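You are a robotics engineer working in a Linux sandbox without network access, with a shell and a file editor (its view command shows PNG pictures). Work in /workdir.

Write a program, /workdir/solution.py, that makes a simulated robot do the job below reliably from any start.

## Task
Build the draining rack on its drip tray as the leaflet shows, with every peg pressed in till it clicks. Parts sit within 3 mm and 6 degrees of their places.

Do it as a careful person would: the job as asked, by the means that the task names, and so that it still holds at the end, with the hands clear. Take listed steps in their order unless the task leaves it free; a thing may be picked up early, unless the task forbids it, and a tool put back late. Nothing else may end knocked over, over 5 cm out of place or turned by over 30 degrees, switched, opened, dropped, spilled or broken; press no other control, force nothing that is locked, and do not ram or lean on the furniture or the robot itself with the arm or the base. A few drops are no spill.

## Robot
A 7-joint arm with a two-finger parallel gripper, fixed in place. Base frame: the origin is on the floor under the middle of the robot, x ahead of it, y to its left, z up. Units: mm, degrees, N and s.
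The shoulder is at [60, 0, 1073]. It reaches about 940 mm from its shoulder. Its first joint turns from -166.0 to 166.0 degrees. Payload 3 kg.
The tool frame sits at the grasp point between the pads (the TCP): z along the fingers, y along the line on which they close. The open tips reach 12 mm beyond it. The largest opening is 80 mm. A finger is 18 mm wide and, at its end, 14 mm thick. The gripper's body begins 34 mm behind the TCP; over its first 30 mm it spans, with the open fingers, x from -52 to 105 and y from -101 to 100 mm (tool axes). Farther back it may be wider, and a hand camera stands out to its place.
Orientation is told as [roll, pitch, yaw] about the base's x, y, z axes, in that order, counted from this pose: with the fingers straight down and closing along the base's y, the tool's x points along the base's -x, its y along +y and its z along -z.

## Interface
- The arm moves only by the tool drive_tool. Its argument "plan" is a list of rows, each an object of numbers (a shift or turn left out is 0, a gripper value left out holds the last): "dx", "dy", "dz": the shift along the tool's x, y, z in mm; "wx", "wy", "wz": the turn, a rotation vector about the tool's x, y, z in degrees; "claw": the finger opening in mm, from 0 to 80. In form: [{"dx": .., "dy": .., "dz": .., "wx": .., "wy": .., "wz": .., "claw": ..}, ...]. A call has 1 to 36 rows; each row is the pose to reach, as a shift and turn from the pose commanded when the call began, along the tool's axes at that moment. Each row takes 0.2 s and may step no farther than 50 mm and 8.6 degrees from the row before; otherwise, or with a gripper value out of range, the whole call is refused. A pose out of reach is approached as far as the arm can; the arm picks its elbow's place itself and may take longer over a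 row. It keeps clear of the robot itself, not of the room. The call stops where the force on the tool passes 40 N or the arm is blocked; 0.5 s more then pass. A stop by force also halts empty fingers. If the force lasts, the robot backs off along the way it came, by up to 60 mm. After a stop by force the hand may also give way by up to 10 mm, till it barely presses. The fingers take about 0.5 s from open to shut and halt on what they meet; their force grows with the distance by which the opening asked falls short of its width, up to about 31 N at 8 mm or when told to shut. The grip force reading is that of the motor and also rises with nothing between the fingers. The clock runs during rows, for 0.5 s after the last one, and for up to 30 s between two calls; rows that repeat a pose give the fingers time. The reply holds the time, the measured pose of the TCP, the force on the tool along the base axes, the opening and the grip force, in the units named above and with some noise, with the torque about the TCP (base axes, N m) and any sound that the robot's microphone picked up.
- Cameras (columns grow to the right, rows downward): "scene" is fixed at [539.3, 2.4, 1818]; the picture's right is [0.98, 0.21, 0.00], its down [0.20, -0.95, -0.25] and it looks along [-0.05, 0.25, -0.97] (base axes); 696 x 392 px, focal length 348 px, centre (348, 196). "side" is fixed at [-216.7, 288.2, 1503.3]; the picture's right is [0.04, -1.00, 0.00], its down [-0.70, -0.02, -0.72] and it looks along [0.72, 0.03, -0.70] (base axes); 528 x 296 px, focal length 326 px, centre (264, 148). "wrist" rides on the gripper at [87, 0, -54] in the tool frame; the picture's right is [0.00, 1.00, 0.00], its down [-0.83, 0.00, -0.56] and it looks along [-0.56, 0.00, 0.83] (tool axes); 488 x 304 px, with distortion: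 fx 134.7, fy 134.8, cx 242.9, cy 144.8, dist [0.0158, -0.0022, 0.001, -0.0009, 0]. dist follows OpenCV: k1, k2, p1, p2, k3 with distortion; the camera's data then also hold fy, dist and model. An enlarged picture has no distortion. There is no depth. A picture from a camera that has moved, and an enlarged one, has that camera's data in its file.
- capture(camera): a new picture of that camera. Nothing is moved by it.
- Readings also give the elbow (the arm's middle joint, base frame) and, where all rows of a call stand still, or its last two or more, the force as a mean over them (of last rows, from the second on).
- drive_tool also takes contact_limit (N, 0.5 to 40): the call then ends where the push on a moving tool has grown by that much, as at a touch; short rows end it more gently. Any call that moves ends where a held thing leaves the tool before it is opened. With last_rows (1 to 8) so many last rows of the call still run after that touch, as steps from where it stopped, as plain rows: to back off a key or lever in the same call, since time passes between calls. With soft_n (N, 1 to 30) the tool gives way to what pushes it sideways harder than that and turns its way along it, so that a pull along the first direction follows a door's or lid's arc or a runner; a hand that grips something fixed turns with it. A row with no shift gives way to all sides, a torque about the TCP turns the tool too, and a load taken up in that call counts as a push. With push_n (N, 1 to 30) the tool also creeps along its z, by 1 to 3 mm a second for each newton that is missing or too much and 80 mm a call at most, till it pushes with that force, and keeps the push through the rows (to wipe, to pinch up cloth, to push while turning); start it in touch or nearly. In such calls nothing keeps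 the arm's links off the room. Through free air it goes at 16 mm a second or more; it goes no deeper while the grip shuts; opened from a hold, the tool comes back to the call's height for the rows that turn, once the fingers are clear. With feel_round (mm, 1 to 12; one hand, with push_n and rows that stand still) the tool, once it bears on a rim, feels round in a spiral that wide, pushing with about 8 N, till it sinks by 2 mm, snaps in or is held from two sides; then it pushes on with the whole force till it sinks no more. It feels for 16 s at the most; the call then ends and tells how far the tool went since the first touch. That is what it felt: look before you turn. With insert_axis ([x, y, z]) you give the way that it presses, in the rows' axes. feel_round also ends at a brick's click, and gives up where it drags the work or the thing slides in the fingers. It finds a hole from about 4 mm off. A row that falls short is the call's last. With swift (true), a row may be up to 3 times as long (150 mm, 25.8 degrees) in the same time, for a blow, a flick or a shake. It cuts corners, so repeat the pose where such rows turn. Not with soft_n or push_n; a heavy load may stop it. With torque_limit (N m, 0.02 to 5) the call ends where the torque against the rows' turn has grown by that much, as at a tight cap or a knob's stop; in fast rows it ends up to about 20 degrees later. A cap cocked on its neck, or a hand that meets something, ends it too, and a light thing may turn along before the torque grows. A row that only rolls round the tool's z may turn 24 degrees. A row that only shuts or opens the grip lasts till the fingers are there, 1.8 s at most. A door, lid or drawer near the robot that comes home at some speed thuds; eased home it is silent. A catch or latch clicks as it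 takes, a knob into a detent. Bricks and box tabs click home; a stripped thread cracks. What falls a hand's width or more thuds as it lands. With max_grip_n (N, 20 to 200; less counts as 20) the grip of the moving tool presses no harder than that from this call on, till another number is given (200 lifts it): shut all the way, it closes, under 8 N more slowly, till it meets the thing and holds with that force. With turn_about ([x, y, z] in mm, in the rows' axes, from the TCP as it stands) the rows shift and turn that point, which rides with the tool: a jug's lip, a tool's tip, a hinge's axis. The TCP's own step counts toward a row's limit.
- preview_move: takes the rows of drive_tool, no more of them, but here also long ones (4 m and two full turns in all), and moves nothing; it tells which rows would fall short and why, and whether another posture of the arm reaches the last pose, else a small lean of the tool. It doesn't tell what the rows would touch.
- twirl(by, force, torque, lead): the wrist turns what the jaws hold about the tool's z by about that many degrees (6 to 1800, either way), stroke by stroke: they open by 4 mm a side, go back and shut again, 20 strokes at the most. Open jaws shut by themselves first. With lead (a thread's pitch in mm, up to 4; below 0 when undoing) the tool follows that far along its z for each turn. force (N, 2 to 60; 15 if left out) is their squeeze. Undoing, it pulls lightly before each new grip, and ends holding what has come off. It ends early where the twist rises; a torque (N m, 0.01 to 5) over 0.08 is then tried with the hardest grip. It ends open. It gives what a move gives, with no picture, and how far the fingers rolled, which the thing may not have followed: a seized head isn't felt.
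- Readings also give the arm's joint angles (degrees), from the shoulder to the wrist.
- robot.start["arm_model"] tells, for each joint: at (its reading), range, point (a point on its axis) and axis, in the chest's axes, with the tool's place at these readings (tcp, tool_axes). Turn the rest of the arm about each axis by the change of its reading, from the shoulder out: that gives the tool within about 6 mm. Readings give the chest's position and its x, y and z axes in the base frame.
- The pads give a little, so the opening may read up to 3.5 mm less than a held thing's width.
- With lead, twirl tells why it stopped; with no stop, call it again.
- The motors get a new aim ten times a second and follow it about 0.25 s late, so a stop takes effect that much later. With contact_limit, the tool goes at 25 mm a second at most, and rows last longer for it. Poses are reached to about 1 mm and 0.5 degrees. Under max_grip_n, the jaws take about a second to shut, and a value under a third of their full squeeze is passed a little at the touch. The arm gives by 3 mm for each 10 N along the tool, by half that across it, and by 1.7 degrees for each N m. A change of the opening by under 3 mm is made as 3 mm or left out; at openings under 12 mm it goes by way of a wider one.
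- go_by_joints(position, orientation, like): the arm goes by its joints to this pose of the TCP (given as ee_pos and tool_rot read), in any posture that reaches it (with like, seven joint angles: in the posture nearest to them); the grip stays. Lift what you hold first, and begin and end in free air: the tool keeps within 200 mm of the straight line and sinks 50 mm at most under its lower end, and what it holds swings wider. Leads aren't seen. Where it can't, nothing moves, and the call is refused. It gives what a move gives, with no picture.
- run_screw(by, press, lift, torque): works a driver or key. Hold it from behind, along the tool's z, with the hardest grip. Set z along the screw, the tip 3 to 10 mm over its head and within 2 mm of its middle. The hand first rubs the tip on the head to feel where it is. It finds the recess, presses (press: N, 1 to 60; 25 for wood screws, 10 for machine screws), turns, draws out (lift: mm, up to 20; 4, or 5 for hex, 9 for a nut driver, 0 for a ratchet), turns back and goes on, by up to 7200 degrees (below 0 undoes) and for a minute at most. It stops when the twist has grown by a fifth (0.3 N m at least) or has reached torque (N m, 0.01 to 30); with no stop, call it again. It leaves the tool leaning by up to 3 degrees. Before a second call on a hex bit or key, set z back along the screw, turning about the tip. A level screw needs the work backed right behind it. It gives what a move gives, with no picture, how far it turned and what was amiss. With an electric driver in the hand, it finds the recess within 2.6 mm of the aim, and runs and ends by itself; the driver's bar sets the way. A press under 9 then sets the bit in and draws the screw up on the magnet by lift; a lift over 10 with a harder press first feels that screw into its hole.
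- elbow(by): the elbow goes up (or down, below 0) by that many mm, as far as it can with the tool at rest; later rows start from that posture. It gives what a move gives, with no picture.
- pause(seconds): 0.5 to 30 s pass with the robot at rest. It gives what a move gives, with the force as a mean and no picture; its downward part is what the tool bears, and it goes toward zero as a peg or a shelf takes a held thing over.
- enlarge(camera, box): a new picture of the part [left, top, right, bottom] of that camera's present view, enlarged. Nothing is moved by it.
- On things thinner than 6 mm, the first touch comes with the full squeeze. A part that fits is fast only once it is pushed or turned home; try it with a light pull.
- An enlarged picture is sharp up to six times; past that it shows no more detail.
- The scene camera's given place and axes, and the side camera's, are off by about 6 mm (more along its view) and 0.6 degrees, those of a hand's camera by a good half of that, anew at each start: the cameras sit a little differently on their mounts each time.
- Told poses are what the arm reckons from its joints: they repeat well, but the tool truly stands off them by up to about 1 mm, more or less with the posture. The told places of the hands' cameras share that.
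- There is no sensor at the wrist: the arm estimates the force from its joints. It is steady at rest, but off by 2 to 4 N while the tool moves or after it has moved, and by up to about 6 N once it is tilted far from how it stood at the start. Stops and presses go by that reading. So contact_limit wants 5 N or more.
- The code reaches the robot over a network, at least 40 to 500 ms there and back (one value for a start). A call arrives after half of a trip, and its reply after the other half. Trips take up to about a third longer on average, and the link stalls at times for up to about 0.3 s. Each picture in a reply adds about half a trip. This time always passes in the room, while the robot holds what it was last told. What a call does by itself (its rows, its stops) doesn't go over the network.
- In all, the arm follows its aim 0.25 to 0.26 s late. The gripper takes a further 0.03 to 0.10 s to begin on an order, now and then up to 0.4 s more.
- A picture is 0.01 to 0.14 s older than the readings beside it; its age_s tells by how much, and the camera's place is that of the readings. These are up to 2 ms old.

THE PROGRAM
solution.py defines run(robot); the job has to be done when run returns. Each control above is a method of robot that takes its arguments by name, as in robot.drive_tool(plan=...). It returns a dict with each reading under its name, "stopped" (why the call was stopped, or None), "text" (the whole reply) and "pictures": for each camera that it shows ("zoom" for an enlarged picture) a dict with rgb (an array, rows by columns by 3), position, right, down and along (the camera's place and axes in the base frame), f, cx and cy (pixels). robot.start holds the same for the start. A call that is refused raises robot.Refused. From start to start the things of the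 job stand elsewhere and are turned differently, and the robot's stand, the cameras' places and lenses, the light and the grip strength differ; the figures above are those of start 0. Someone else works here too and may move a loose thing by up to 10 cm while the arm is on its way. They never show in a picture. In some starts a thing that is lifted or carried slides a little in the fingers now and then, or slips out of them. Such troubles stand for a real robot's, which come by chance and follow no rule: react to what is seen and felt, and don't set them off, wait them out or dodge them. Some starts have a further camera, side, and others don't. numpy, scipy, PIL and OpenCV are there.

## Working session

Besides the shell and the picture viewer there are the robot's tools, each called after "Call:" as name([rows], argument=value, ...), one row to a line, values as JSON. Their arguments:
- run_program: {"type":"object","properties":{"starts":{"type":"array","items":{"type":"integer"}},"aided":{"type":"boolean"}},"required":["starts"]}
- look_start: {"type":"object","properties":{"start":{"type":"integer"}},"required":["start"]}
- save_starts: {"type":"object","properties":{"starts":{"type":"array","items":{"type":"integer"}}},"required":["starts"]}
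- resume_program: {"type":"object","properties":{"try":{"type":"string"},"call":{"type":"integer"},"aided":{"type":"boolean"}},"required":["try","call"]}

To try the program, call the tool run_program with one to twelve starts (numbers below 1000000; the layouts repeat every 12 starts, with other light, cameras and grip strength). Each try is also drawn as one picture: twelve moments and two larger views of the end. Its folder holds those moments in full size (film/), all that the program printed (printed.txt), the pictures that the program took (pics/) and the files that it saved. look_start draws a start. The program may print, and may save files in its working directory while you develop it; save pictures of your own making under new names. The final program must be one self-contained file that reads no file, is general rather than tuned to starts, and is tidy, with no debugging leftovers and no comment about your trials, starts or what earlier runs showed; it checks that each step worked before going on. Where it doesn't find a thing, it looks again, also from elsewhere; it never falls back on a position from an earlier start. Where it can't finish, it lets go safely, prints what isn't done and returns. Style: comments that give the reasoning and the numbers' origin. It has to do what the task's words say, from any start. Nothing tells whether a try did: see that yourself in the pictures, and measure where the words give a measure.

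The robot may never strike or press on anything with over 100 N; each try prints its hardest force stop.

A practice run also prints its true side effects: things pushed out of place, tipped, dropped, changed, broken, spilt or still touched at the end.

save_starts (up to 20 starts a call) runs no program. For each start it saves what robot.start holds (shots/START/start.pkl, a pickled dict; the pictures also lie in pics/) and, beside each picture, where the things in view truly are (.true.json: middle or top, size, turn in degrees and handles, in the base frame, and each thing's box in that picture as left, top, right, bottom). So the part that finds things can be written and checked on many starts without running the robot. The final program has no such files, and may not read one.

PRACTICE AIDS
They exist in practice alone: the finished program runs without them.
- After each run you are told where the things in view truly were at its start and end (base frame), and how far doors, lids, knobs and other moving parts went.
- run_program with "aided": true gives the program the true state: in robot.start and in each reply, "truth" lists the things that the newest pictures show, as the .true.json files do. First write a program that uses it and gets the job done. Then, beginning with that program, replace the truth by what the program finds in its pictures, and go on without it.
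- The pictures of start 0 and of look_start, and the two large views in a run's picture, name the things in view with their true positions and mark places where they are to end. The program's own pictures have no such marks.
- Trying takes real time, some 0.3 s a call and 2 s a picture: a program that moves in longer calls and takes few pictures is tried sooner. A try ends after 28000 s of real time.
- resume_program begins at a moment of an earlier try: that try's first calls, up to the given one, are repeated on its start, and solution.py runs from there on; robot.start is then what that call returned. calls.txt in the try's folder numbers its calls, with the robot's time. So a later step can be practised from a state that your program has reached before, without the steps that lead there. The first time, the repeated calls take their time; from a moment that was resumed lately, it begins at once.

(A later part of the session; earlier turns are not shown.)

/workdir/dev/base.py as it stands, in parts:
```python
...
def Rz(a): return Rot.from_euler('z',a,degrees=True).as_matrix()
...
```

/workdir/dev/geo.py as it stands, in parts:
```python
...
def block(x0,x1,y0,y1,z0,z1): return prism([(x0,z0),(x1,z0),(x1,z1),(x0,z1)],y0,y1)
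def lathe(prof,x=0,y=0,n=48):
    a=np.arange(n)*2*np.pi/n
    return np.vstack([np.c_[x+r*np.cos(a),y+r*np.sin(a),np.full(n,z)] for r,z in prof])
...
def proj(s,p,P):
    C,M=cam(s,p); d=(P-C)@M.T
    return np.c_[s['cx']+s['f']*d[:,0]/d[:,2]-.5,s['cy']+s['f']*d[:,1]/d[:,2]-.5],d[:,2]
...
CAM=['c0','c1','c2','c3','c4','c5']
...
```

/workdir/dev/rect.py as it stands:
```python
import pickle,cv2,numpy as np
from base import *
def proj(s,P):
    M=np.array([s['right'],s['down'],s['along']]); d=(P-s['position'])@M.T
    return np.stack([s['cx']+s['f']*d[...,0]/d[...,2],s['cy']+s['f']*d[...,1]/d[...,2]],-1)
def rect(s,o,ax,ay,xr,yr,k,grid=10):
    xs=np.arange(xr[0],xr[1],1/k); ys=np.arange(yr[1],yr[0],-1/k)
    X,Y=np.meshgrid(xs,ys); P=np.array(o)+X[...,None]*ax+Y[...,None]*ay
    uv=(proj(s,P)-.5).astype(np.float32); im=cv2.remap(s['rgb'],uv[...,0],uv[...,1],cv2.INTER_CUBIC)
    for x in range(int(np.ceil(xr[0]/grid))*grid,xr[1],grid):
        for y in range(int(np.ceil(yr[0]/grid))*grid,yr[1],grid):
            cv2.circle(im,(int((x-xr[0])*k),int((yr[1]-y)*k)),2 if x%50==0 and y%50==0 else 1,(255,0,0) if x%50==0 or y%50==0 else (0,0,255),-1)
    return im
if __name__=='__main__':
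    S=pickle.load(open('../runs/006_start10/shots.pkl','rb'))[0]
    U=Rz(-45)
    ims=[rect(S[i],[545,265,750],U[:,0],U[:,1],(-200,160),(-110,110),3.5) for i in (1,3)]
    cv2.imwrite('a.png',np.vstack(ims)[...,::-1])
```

View /workdir/dev/a.png

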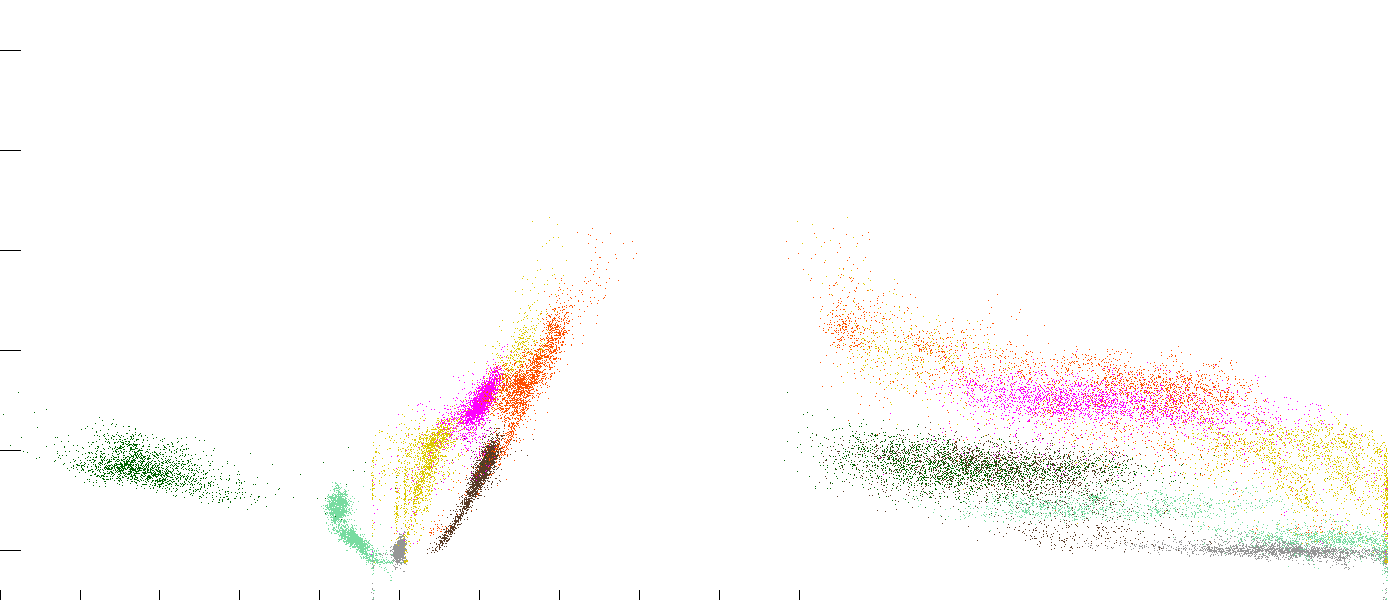

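```bash
cd /workdir
cd dev; cat > g6.py <<'E'
from geo import *
import rect
cal=pickle.load(open('cal12.pkl','rb')); ims=[]; U=Rz(-45)
for n in range(12):
    S,log,O,tr=pickle.load(open(f'../runs/008_start{n}/shots.pkl','rb'))
    s=[s for s in S if s['tag']=='parked'][0]
    im=rect.rect(s,[O[0],O[1],730],U[:,0],U[:,1],(-600,800),(-300,500),.33,100)
    for u,v in((-375,-185),(485,149),(-375,149)): cv2.circle(im,(int((u+600)*.33),int((500-v)*.33)),3,(255,255,0))
    ims.append(im)
top=np.vstack([np.hstack(ims[i:i+3]) for i in range(0,12,3)])
S=pickle.load(open('../runs/006_start10/shots.pkl','rb'))[0]; C={k:0 for k in CAM}; ims=[]
B=[block(-22,22,-101,101,-100,-34),block(-52,-20,-20,20,-90,-36),block(70,108,-17,17,-80,-40),block(-10,10,20,46,-36,-8),block(-9,9,20,34,-8,12),lathe([(48,-160),(48,-105)],n=16)]
for i in (57,59,61):
    s=S[i]; im=s['rgb'].copy(); P,R=s['ee']
    for V in B: cv2.polylines(im,[cv2.convexHull(np.round(proj(s,C,P+V@R.T)[0]).astype(np.int32))],1,(255,0,0))
    ims.append(cv2.resize(im,(top.shape[1]//3,262)))
cv2.imwrite('a.png',np.vstack([top,np.hstack(ims)])[...,::-1])
E
python3 g6.py
```

```text
(no output)
```

View /workdir/dev/a.png

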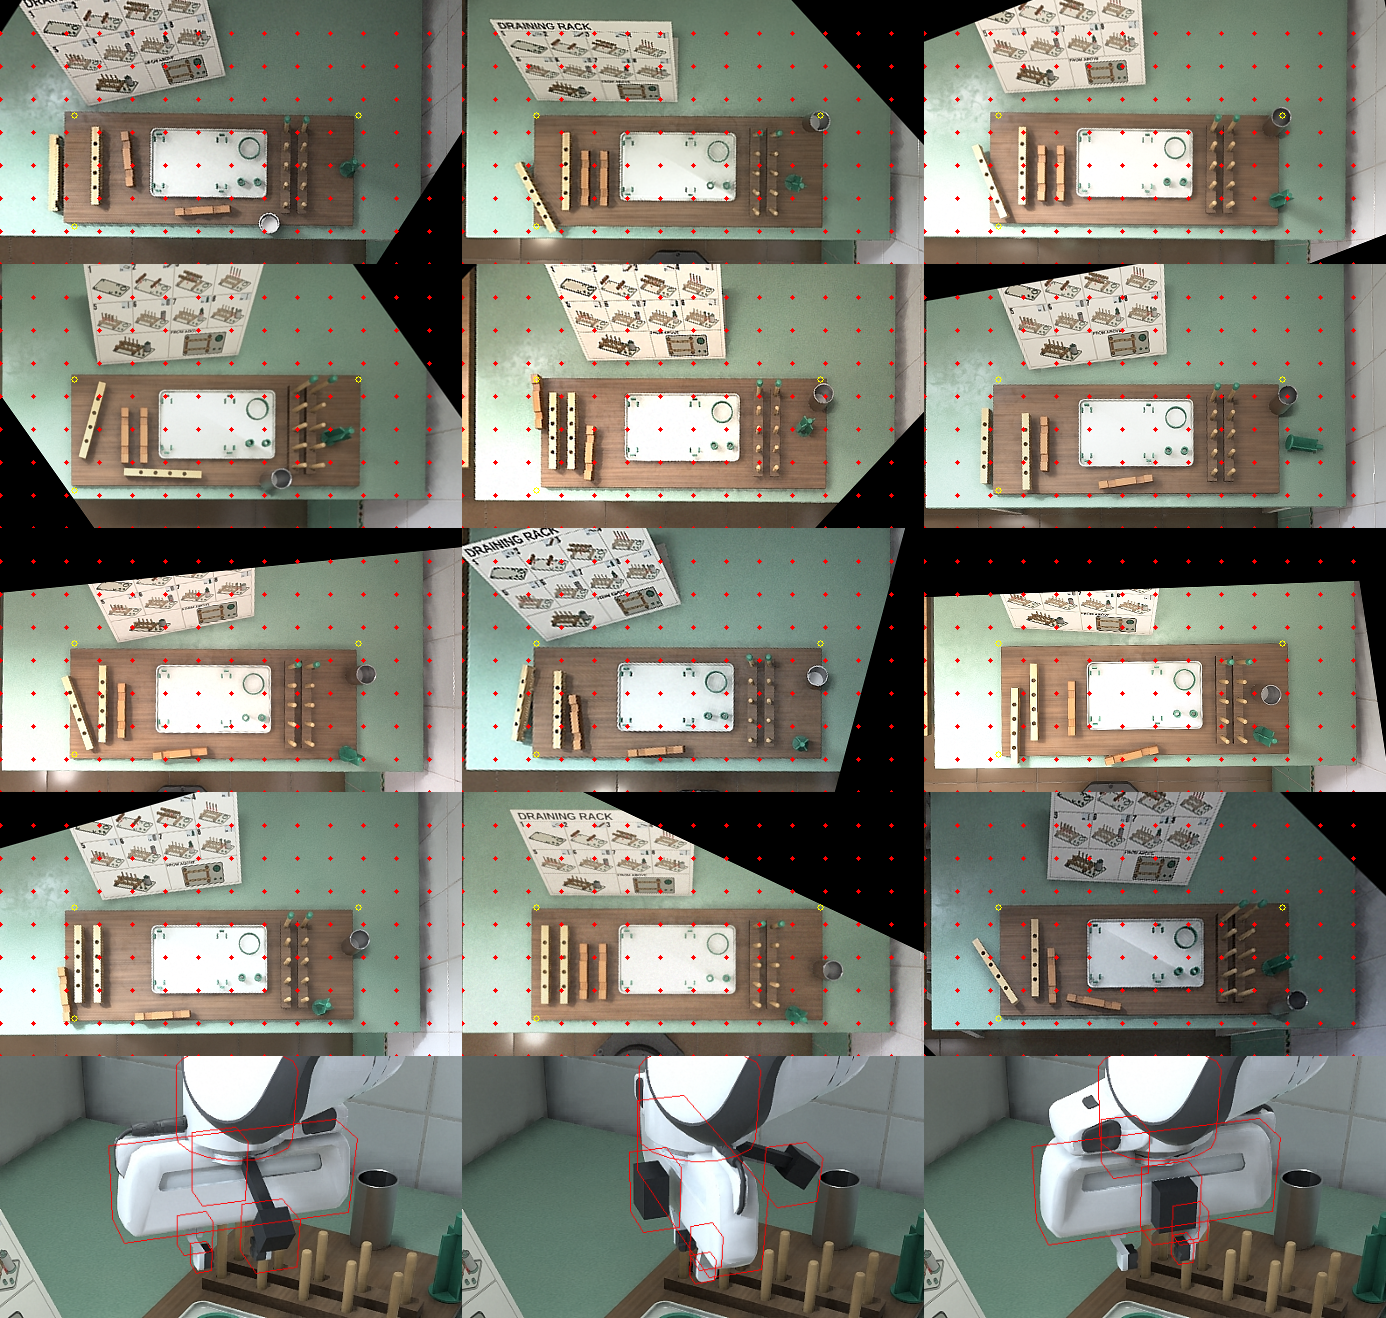

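```bash
cd /workdir && ls -la . dev runs && cat dev/base.py
```

```text
.:
total 40
drwxr-xr-x  7 agent agent 4096 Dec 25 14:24 .
drwxr-xr-x 22 root  root  4096 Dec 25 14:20 ..
drwxr-xr-x  2 agent agent 4096 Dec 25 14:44 dev
drwxr-xr-x  2 agent agent 4096 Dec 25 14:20 pics
drwxr-xr-x 20 agent agent 4096 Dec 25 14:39 runs
drwxr-xr-x 14 agent agent 4096 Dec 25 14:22 shots
-rw-r--r--  1 agent agent 5236 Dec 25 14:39 solution.py
drwxr-xr-x  3 agent agent 4096 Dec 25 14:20 start0

dev:
total 9720
drwxr-xr-x 2 agent agent    4096 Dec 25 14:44 .
drwxr-xr-x 7 agent agent    4096 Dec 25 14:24 ..
-rw-r--r-- 1 agent agent 2948325 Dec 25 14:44 a.png
-rw-r--r-- 1 agent agent    3515 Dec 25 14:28 base.py
-rw-r--r-- 1 agent agent    4078 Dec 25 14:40 cal12.pkl
-rw-r--r-- 1 agent agent    2863 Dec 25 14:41 col.py
-rw-r--r-- 1 agent agent 1439992 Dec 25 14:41 colours.pkl
-rw-r--r-- 1 agent agent    1738 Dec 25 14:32 g2.py
-rw-r--r-- 1 agent agent    3267 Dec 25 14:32 g3.py
-rw-r--r-- 1 agent agent     702 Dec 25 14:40 g4.py
-rw-r--r-- 1 agent agent    2016 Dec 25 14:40 g5.py
-rw-r--r-- 1 agent agent    1068 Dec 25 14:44 g6.py
-rw-r--r-- 1 agent agent    5384 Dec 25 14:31 geo.py
-rw-r--r-- 1 agent agent     718 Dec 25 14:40 kin_test.py
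-rw-r--r-- 1 agent agent 2702045 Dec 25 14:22 m0.png
-rw-r--r-- 1 agent agent 2769215 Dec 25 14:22 m1.png
-rw-r--r-- 1 agent agent     652 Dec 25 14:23 mont.py
-rw-r--r-- 1 agent agent     568 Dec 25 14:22 montage.py
-rw-r--r-- 1 agent agent     832 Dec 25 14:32 p10.pkl
-rw-r--r-- 1 agent agent     832 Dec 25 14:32 p10b.pkl
-rw-r--r-- 1 agent agent    1545 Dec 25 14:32 p10c.pkl
-rw-r--r-- 1 agent agent     582 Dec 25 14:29 pick.py
-rw-r--r-- 1 agent agent    1038 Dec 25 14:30 rect.py
-rw-r--r-- 1 agent agent     439 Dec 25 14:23 truths.py

runs:
total 80
drwxr-xr-x 20 agent agent 4096 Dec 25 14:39 .
drwxr-xr-x  7 agent agent 4096 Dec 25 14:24 ..
drwxr-xr-x  3 agent agent 4096 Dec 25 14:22 002_start1
drwxr-xr-x  4 agent agent 4096 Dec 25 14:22 003_start0
drwxr-xr-x  4 agent agent 4096 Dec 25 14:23 004_start4
drwxr-xr-x  4 agent agent 4096 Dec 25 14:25 005_start10
drwxr-xr-x  4 agent agent 4096 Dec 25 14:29 006_start10
drwxr-xr-x  4 agent agent 4096 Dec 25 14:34 007_start10
drwxr-xr-x  4 agent agent 4096 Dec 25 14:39 008_start0
drwxr-xr-x  4 agent agent 4096 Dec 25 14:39 008_start1
drwxr-xr-x  4 agent agent 4096 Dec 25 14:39 008_start10
drwxr-xr-x  4 agent agent 4096 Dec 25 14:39 008_start11
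drwxr-xr-x  4 agent agent 4096 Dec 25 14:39 008_start2
drwxr-xr-x  4 agent agent 4096 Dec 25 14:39 008_start3
drwxr-xr-x  4 agent agent 4096 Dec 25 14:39 008_start4
drwxr-xr-x  4 agent agent 4096 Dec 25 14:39 008_start5
drwxr-xr-x  4 agent agent 4096 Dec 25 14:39 008_start6
drwxr-xr-x  4 agent agent 4096 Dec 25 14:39 008_start7
drwxr-xr-x  4 agent agent 4096 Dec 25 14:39 008_start8
drwxr-xr-x  4 agent agent 4096 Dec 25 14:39 008_start9
import numpy as np, time, pickle
from scipy.spatial.transform import Rotation as Rot
R0=np.diag([-1.,1,-1])
def rot_of(rpy): return Rot.from_euler('xyz',rpy,degrees=True).as_matrix()@R0
def rpy_of(R): return Rot.from_matrix(R@R0).as_euler('xyz',degrees=True)
def Rz(a): return Rot.from_euler('z',a,degrees=True).as_matrix()
def tool(yaw,tilt=0,roll=0): return Rz(yaw)@Rot.from_euler('y',-tilt,degrees=True).as_matrix()@Rot.from_euler('x',roll,degrees=True).as_matrix()@R0
def split(p,R):
    z=R[:,2]; ax=np.cross([0,0,-1],z); n=np.linalg.norm(ax)
    sw=ax/n*np.arctan2(n,-z[2]) if n>1e-9 else np.zeros(3)
    M=Rot.from_rotvec(sw).as_matrix().T@R@R0
    psi=np.degrees(np.arctan2(M[1,0],M[0,0])); w=p-200*z; az=np.degrees(np.arctan2(w[1],w[0]-60))
    return sw,az+(psi-az+135)%360-135
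class A:
    def __init__(s,robot):
        s.r=robot; s.last=robot.start; s.shots=[]; s.log=[]; s.quiet=False
    def pose(s): return np.array(s.last['ee_pos']),rot_of(s.last['tool_rot'])
    def show(s,tag):
        l=s.last; s.log.append((l['joint angles'],l['ee_pos'],l['tool_rot']))
        extra=[x for x in l['text'].split('\n') if x.split(':')[0] not in ('clock','ee_pos','tool_rot','wrist_force','moment','width','grasp_force','joint angles','elbow','chest position','chest axes',"joints allow a turn about the tool's z of")]
        if not s.quiet or l['stopped']: print(tag,l['ee_pos'],l['tool_rot'],'F',l['wrist_force'],'w',l['width'],l['grasp_force'],extra)
    def move(s,p,R,claw=None,step=40,hold=0,**kw):
        p=np.array(p,float); p0,Ra=s.pose(); s0,t0=split(p0,Ra); s1,t1=split(p,R)
        n=int(max(1,np.ceil(np.linalg.norm(p-p0)/step),np.ceil((abs(t1-t0)+np.degrees(np.linalg.norm(s1-s0)))/8)))
        P=[(p0+(p-p0)*t,Rot.from_rotvec(s0+(s1-s0)*t).as_matrix()@Rz(t0+(t1-t0)*t)@R0) for t in np.arange(1,n+1)/n]
        P+=[P[-1]]*hold
        while P:
            part,P=P[:18],P[18:]
            if P and len(P)<=18 and abs(t1-t0)<170: part,P=part+P,[]
            p0,Ra=s.pose(); rows=[]
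            for q,Q in part:
                r=dict(zip(('dx','dy','dz','wx','wy','wz'),map(float,np.r_[Ra.T@(q-p0),Rot.from_matrix(Ra.T@Q).as_rotvec(degrees=True)])))
                if claw is not None: r['claw']=claw
                rows.append(r)
            s.last=s.r.drive_tool(plan=rows,**kw)
            if s.last['stopped']: break
        e=np.linalg.norm(s.pose()[0]-p)
        s.show('move e=%.1f'%e)
        return s.last
    def zoom(s,box,cam='wrist',tag=''):
        r=s.r.enlarge(camera=cam,box=[int(b) for b in box]); p=dict(r['pictures']['zoom']); p['ee']=s.pose(); p['cam']=cam; p['tag']=tag; p['width']=s.last['width']; p['truth']=r.get('truth'); s.shots.append(p); return p
    def cap(s,cam='wrist',tag=''):
        r=s.r.capture(camera=cam); p=dict(r['pictures'][cam]); p['ee']=s.pose(); p['cam']=cam; p['tag']=tag; p['width']=s.last['width']; p['truth']=r.get('truth'); s.shots.append(p); return p
    def aim(s,c,rad,cam='wrist',tag=''):
        if cam=='wrist':
            p,R=s.pose(); C=p+R@[87,0,-54]; M=R@np.array([[0,1,0],[-.8266,0,-.5628],[-.5628,0,.8266]]).T; f,cx,cy,W,H=134.7,242.9,144.8,488,304
        else:
            k=s.r.start['pictures'][cam]; C=k['position']; M=np.array([k['right'],k['down'],k['along']]).T; f,cx,cy=k['f'],k['cx'],k['cy']; H,W=k['rgb'].shape[:2]
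        d=M.T@(np.array(c)-C); u,v=cx+f*d[0]/d[2],cy+f*d[1]/d[2]; h=min(max(f*rad/d[2],H/12),H/2); w=h*W/H
        u=np.clip(u,w,W-w); v=np.clip(v,h,H-h)
        return s.zoom([u-w,v-h,u+w,v+h],cam,tag)
```

```bash
cd /workdir && cat dev/geo.py && cat dev/pick.py dev/mont.py dev/truths.py && cat solution.py
```

```text
import pickle,cv2,numpy as np,sys
from base import *
from scipy.optimize import least_squares
from scipy.ndimage import gaussian_filter1d
def prism(prof,y0,y1): return np.array([(x,y,z) for x,z in prof for y in (y0,y1)],float)
def block(x0,x1,y0,y1,z0,z1): return prism([(x0,z0),(x1,z0),(x1,z1),(x0,z1)],y0,y1)
def lathe(prof,x=0,y=0,n=48):
    a=np.arange(n)*2*np.pi/n
    return np.vstack([np.c_[x+r*np.cos(a),y+r*np.sin(a),np.full(n,z)] for r,z in prof])
def put(V,x,y,z,yaw): return V@Rz(yaw).T+[x,y,z]
def cam(s,p):
    M=np.array([s['right'],s['down'],s['along']]); C=s['position']+M.T@[p['c0'],p['c1'],p['c2']]
    return C,Rot.from_rotvec([p['c3'],p['c4'],p['c5']],degrees=True).as_matrix().T@M
def proj(s,p,P):
    C,M=cam(s,p); d=(P-C)@M.T
    return np.c_[s['cx']+s['f']*d[:,0]/d[:,2]-.5,s['cy']+s['f']*d[:,1]/d[:,2]-.5],d[:,2]
def contour(s,p,pieces):
    H,W=s['rgb'].shape[:2]; mask=np.zeros((H,W),np.uint8); hulls=[]; off=0
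    for V,mark in pieces:
        uv,d=proj(s,p,V)
        if d.min()>15:
            h=cv2.convexHull(uv.astype(np.float32),returnPoints=False)[:,0]; hulls.append((off,h,uv,mark))
            if mark in (0,2): cv2.fillConvexPoly(mask,np.round(uv[h]*16).astype(np.int32),1,shift=4)
        off+=len(V)
    out=[]
    for off,h,uv,mark in hulls:
        if mark==2: continue
        a,b=h,np.roll(h,-1); e=uv[b]-uv[a]; L=np.linalg.norm(e,axis=1)+1e-9; cs=np.r_[0,np.cumsum(L)]
        if cs[-1]>2e4: continue
        t=np.arange(1,cs[-1],3.); i=np.searchsorted(cs,t)-1; fr=(t-cs[i])/L[i]
        q=uv[a[i]]+e[i]*fr[:,None]; n=np.c_[e[i,1],-e[i,0]]/L[i,None]
        n*=np.sign(((q-uv.mean(0))*n).sum(1))[:,None]
        ok=(q[:,0]>8)&(q[:,0]<W-9)&(q[:,1]>8)&(q[:,1]<H-9)
        o=np.clip(np.round(q+2.5*n).astype(int),0,[W-1,H-1])
        if not mark: ok&=mask[o[:,1],o[:,0]]==0
        out.append(np.c_[off+a[i],off+b[i],fr,q,n][ok])
    return np.vstack(out) if out else np.zeros((0,7))
DIR=[None]
def measure(s,c,R):
    im=s['rgb'].astype(np.float32); t=np.arange(-R-2,R+2.01,.5); q,n=c[:,3:5],c[:,5:7]; tg=np.c_[-n[:,1],n[:,0]]
    pr=0
    for k in (-1,0,1):
        xy=(q[:,None]+k*tg[:,None]+t[None,:,None]*n[:,None]).astype(np.float32)
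        pr=pr+cv2.remap(im,xy[...,0],xy[...,1],cv2.INTER_LINEAR)/3
    g=gaussian_filter1d(pr,1.6,axis=1,order=1); G=np.linalg.norm(g,axis=2)
    l=g/(pr+20); l=l-.6*l.mean(2,keepdims=True); E=(np.linalg.norm(l,axis=2) if DIR[0] is None else l@np.array(DIR[0]))*np.exp(-.5*(t/R/.8)**2)
    pk=np.zeros_like(G,bool); pk[:,1:-1]=(G[:,1:-1]>=G[:,2:])&(G[:,1:-1]>=G[:,:-2])
    j=np.clip((E*pk).argmax(1),1,len(t)-2); r=np.arange(len(j)); a,b,d=G[r,j-1],G[r,j],G[r,j+1]
    return t[j]+.5*np.clip(.5*(a-d)/(a-2*b+d-1e-9),-1,1),E[r,j]>.008
def fit(S,model,p,free,sched,show=(),sig=5):
    p=dict(p); p0=dict(p); S=[dict(s) for s in S]
    for R in sched:
        pieces=model(p); obs=[]
        for s in S:
            c=contour(s,p,pieces)
            if len(c)<5: continue
            d,ok=measure(s,c,R); obs.append((s,c[ok],d[ok]))
        def disp(pp):
            V=np.vstack([v for v,m in model(pp)]); o=[]
            for s,c,d in obs:
                uv,_=proj(s,pp,V); q=uv[c[:,0].astype(int)]*(1-c[:,2:3])+uv[c[:,1].astype(int)]*c[:,2:3]
                o.append(((q-c[:,3:5])*c[:,5:7]).sum(1))
            return np.concatenate(o)
        J=np.array([disp({**p,k:p[k]+.01})/.01 for k in free]).T; d=np.concatenate([o[2] for o in obs]); x=np.zeros(len(free))
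        for it in range(8):
            r=d-J@x; w=1/(1+(r/max(.7,R/4))**2)**1.5
            x=np.linalg.solve((J.T*w)@J+np.eye(len(x))*20/sig**2,(J.T*w)@d+20/sig**2*np.array([p0[k]-p[k] for k in free]))
        for k,v in zip(free,x): p[k]+=v
    print('n',len(r),'med',np.median(abs(r)).round(2),'inl',(abs(r)<1.5).mean().round(2),{k:round(float(p[k]),2) for k in free})
    ims=[]
    for i in show:
        s=S[i]; im=cv2.resize(s['rgb'],None,fx=1.5,fy=1.5,interpolation=cv2.INTER_CUBIC)[:450].copy()
        for q in contour(s,p,model(p))[:,3:5]: cv2.circle(im,tuple(np.round((q+.5)*1.5-.5).astype(int)),0,(255,0,0),1)
        ims.append(im)
    if ims: cv2.imwrite('a.png',np.vstack([np.hstack(ims[i:i+2]) for i in range(0,len(ims),2)])[...,::-1])
    return p
CAM=['c0','c1','c2','c3','c4','c5']
def tray(p):
    P=[]
    def stop(g,l): return prism([(g,0),(g+p['th'],0),(g+p['th'],p['h']),(g+p['ch'],p['h']),(g,p['h']-p['chz'])],-l/2,l/2)
    for u in (-p['span']/2,p['span']/2):
        for sv in (-1,1):
            P+=[put(stop(p['gap'],p['len']),u,sv*p['sv'],0,a) for a in (0,180)]
            P.append(put(stop(p['egap'],p['elen']),u,0,0,90*sv))
    P.append(lathe([(p['rr'],0),(p['rr'],p['rh'])],p['ru'],p['rv']))
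    for k in 'ab': P.append(lathe([(p['sr'],0),(p['sr'],p['sh']-1),(p['sr']-1,p['sh'])],p['su'+k],p['sv'+k]))
    return [(put(V,p['x'],p['y'],p['z'],p['yaw']),0) for V in P]
if __name__=='__main__':
    S=pickle.load(open('../runs/006_start10/shots.pkl','rb'))[0]
    o=np.array([545,265,0])+Rz(-45)@[-60,-4,0]
    p=dict({k:0 for k in CAM},x=o[0],y=o[1],z=748,yaw=-45,span=190,th=4,h=9,ch=2,chz=2,gap=11,len=14,sv=66,egap=81,elen=14,rr=33,rh=12,ru=179,rv=42,sr=12,sh=18,sua=156,sub=205,sva=-58,svb=-58)
    DIR[0]=[1,-1,0]
    p=fit(S[:22],tray,p,CAM+['x','y','z','yaw'],(30,30,25,20,15,10,8))
    p=fit(S[:22],tray,p,list(p),(10,8,6,4,3,2,2),show=(0,1,4,8,10,15))
    pickle.dump(p,open('p10.pkl','wb'))
import pickle,sys,cv2,numpy as np
# pick.py pkl cols width idx...
S=pickle.load(open(sys.argv[1],'rb'))[0]; cols,w=int(sys.argv[2]),int(sys.argv[3])
if len(sys.argv)==4: print([(i,s['tag']) for i,s in enumerate(S)]); sys.exit()
ims=[]
for i in map(int,sys.argv[4:]):
    im=cv2.resize(S[i]['rgb'][...,::-1],(w,int(w*.625)),interpolation=cv2.INTER_CUBIC); cv2.putText(im,f'{i} {S[i]["tag"]}',(4,14),0,.5,(0,0,255),1); ims.append(im)
while len(ims)%cols: ims.append(np.zeros_like(ims[0]))
cv2.imwrite('dev/a.png',np.vstack([np.hstack(ims[r:r+cols]) for r in range(0,len(ims),cols)]))
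import cv2,numpy as np,sys
# usage: mont.py out cols width files...
out,cols,w=sys.argv[1],int(sys.argv[2]),int(sys.argv[3])
ims=[]
for f in sys.argv[4:]:
    im=cv2.imread(f); h=int(round(im.shape[0]*w/im.shape[1]))
    im=cv2.resize(im,(w,h),interpolation=cv2.INTER_AREA if w<im.shape[1] else cv2.INTER_CUBIC)
    cv2.putText(im,f.split('/')[-1][:-4],(4,14),0,0.45,(0,0,255),1)
    ims.append(im)
H=max(i.shape[0] for i in ims)
ims=[cv2.copyMakeBorder(i,0,H-i.shape[0],0,0,cv2.BORDER_CONSTANT) for i in ims]
while len(ims)%cols: ims.append(np.zeros_like(ims[0]))
cv2.imwrite(out,np.vstack([np.hstack(ims[r:r+cols]) for r in range(0,len(ims),cols)]))
import json,glob
for i in range(12):
    th={}
    for f in glob.glob(f'shots/{i}/pics/*.true.json'):
        for t in json.load(open(f))['things']:
            th[(t['name'],tuple(t['centre']))]=t
    print('start',i)
    for t in th.values():
        if 'plate peg' not in t['name']: print('   ',t['name'],t['centre'],t['yaw'],t['tilt'],t['foot_top_z'],[k for k in t if k not in('name','centre','yaw','tilt','foot_top_z','size','box')])
import numpy as np, time, pickle
from scipy.spatial.transform import Rotation as Rot
R0=np.diag([-1.,1,-1])
def rot_of(rpy): return Rot.from_euler('xyz',rpy,degrees=True).as_matrix()@R0
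def rpy_of(R): return Rot.from_matrix(R@R0).as_euler('xyz',degrees=True)
def Rz(a): return Rot.from_euler('z',a,degrees=True).as_matrix()
def tool(yaw,tilt=0,roll=0): return Rz(yaw)@Rot.from_euler('y',-tilt,degrees=True).as_matrix()@Rot.from_euler('x',roll,degrees=True).as_matrix()@R0
def split(p,R):
    z=R[:,2]; ax=np.cross([0,0,-1],z); n=np.linalg.norm(ax)
    sw=ax/n*np.arctan2(n,-z[2]) if n>1e-9 else np.zeros(3)
    M=Rot.from_rotvec(sw).as_matrix().T@R@R0
    psi=np.degrees(np.arctan2(M[1,0],M[0,0])); w=p-200*z; az=np.degrees(np.arctan2(w[1],w[0]-60))
    return sw,az+(psi-az+135)%360-135
class A:
    def __init__(s,robot):
        s.r=robot; s.last=robot.start; s.shots=[]; s.log=[]; s.quiet=False
    def pose(s): return np.array(s.last['ee_pos']),rot_of(s.last['tool_rot'])
    def show(s,tag):
        l=s.last; s.log.append((l['joint angles'],l['ee_pos'],l['tool_rot']))
        extra=[x for x in l['text'].split('\n') if x.split(':')[0] not in ('clock','ee_pos','tool_rot','wrist_force','moment','width','grasp_force','joint angles','elbow','chest position','chest axes',"joints allow a turn about the tool's z of")]
        if not s.quiet or l['stopped']: print(tag,l['ee_pos'],l['tool_rot'],'F',l['wrist_force'],'w',l['width'],l['grasp_force'],extra)
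    def move(s,p,R,claw=None,step=40,hold=0,**kw):
        p=np.array(p,float); p0,Ra=s.pose(); s0,t0=split(p0,Ra); s1,t1=split(p,R)
        n=int(max(1,np.ceil(np.linalg.norm(p-p0)/step),np.ceil((abs(t1-t0)+np.degrees(np.linalg.norm(s1-s0)))/8)))
        P=[(p0+(p-p0)*t,Rot.from_rotvec(s0+(s1-s0)*t).as_matrix()@Rz(t0+(t1-t0)*t)@R0) for t in np.arange(1,n+1)/n]
        P+=[P[-1]]*hold
        while P:
            part,P=P[:18],P[18:]
            if P and len(P)<=18 and abs(t1-t0)<170: part,P=part+P,[]
            p0,Ra=s.pose(); rows=[]
            for q,Q in part:
                r=dict(zip(('dx','dy','dz','wx','wy','wz'),map(float,np.r_[Ra.T@(q-p0),Rot.from_matrix(Ra.T@Q).as_rotvec(degrees=True)])))
                if claw is not None: r['claw']=claw
                rows.append(r)
            s.last=s.r.drive_tool(plan=rows,**kw)
            if s.last['stopped']: break
        e=np.linalg.norm(s.pose()[0]-p)
        s.show('move e=%.1f'%e)
        return s.last
    def zoom(s,box,cam='wrist',tag=''):
        r=s.r.enlarge(camera=cam,box=[int(b) for b in box]); p=dict(r['pictures']['zoom']); p['ee']=s.pose(); p['cam']=cam; p['tag']=tag; p['width']=s.last['width']; p['truth']=r.get('truth'); s.shots.append(p); return p
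    def cap(s,cam='wrist',tag=''):
        r=s.r.capture(camera=cam); p=dict(r['pictures'][cam]); p['ee']=s.pose(); p['cam']=cam; p['tag']=tag; p['width']=s.last['width']; p['truth']=r.get('truth'); s.shots.append(p); return p
    def aim(s,c,rad,cam='wrist',tag=''):
        if cam=='wrist':
            p,R=s.pose(); C=p+R@[87,0,-54]; M=R@np.array([[0,1,0],[-.8266,0,-.5628],[-.5628,0,.8266]]).T; f,cx,cy,W,H=134.7,242.9,144.8,488,304
        else:
            k=s.r.start['pictures'][cam]; C=k['position']; M=np.array([k['right'],k['down'],k['along']]).T; f,cx,cy=k['f'],k['cx'],k['cy']; H,W=k['rgb'].shape[:2]
        d=M.T@(np.array(c)-C); u,v=cx+f*d[0]/d[2],cy+f*d[1]/d[2]; h=min(max(f*rad/d[2],H/12),H/2); w=h*W/H
        u=np.clip(u,w,W-w); v=np.clip(v,h,H-h)
        return s.zoom([u-w,v-h,u+w,v+h],cam,tag)
def run(robot):
    a=A(robot); a.quiet=True
    tr=a.cap('scene','s0')['truth']; tr+=a.cap('side','side')['truth'] if 'side' in robot.start['pictures'] else []
    tr=list({(t['name'],tuple(t['centre'])):t for t in tr}.values())
    U=Rz(-45); tall=min([np.array(t['centre']) for t in tr if 'tall' in t['name']],key=lambda c:c[0])
    O=tall-U@[279.6,94.2,58]; T=lambda u,v,z: O+U@[u,v,z]
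    print(O)
    c=T(50,0,0)
    def at(p,yaw,tilt=0,roll=0,claw=None):
        p=np.array(p,float); r=np.hypot(p[0]-60,p[1])
        if r>750: p[:2]=np.array([60,0])+(p[:2]-[60,0])*750/r
        a.move(p,tool(yaw,tilt,roll),hold=1,claw=claw)
    for u in (-330,-30,270,480):
        at(T(u,20,300),45); a.zoom([0,0,488,304],tag='wide'); a.zoom([74,0,414,212],tag='survey')
    for yaw,tilt,off in ((45,0,30),(45,25,-70),(45,-25,90),(135,0,10),(-45,0,30)):
        at(c+Rz(yaw)@[off,0,200],yaw,tilt); a.aim(c,140,tag='cal')
    at(T(0,-30,120),45,-20); a.zoom([144,130,344,255],tag='finger')
    at(T(0,-30,120),45,-20,claw=30); a.zoom([174,140,314,227],tag='finger')
    at(T(0,0,220),45,claw=80)
    a.aim(T(-280,0,0),200,'scene','sleft'); a.aim(T(400,0,0),200,'scene','sright')
    for t in tr:
        if 'peg' in t['name'] and 'rail' not in t['name']: continue
        p=np.array(t['centre']); az=np.degrees(np.arctan2(p[1],p[0]-60))
        for s in (-50,50):
            q=p+Rz(az)@[10,s,0]; q[2]=930; at(q,az); a.aim(p,max(t['size'])*.45+20,tag=t['name'])
    for u,v in ((279.6,-126),(329.6,-16),(279.6,94)):
        p=T(u,v,35); at(p+[0,0,140],45); a.aim(p,70,tag='peg')
    at([350,-150,1150],-20); a.cap('scene','parked'); a.aim(T(0,0,0),330,'scene','smid')
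    pickle.dump((a.shots,a.log,O,tr),open('shots.pkl','wb'))
```

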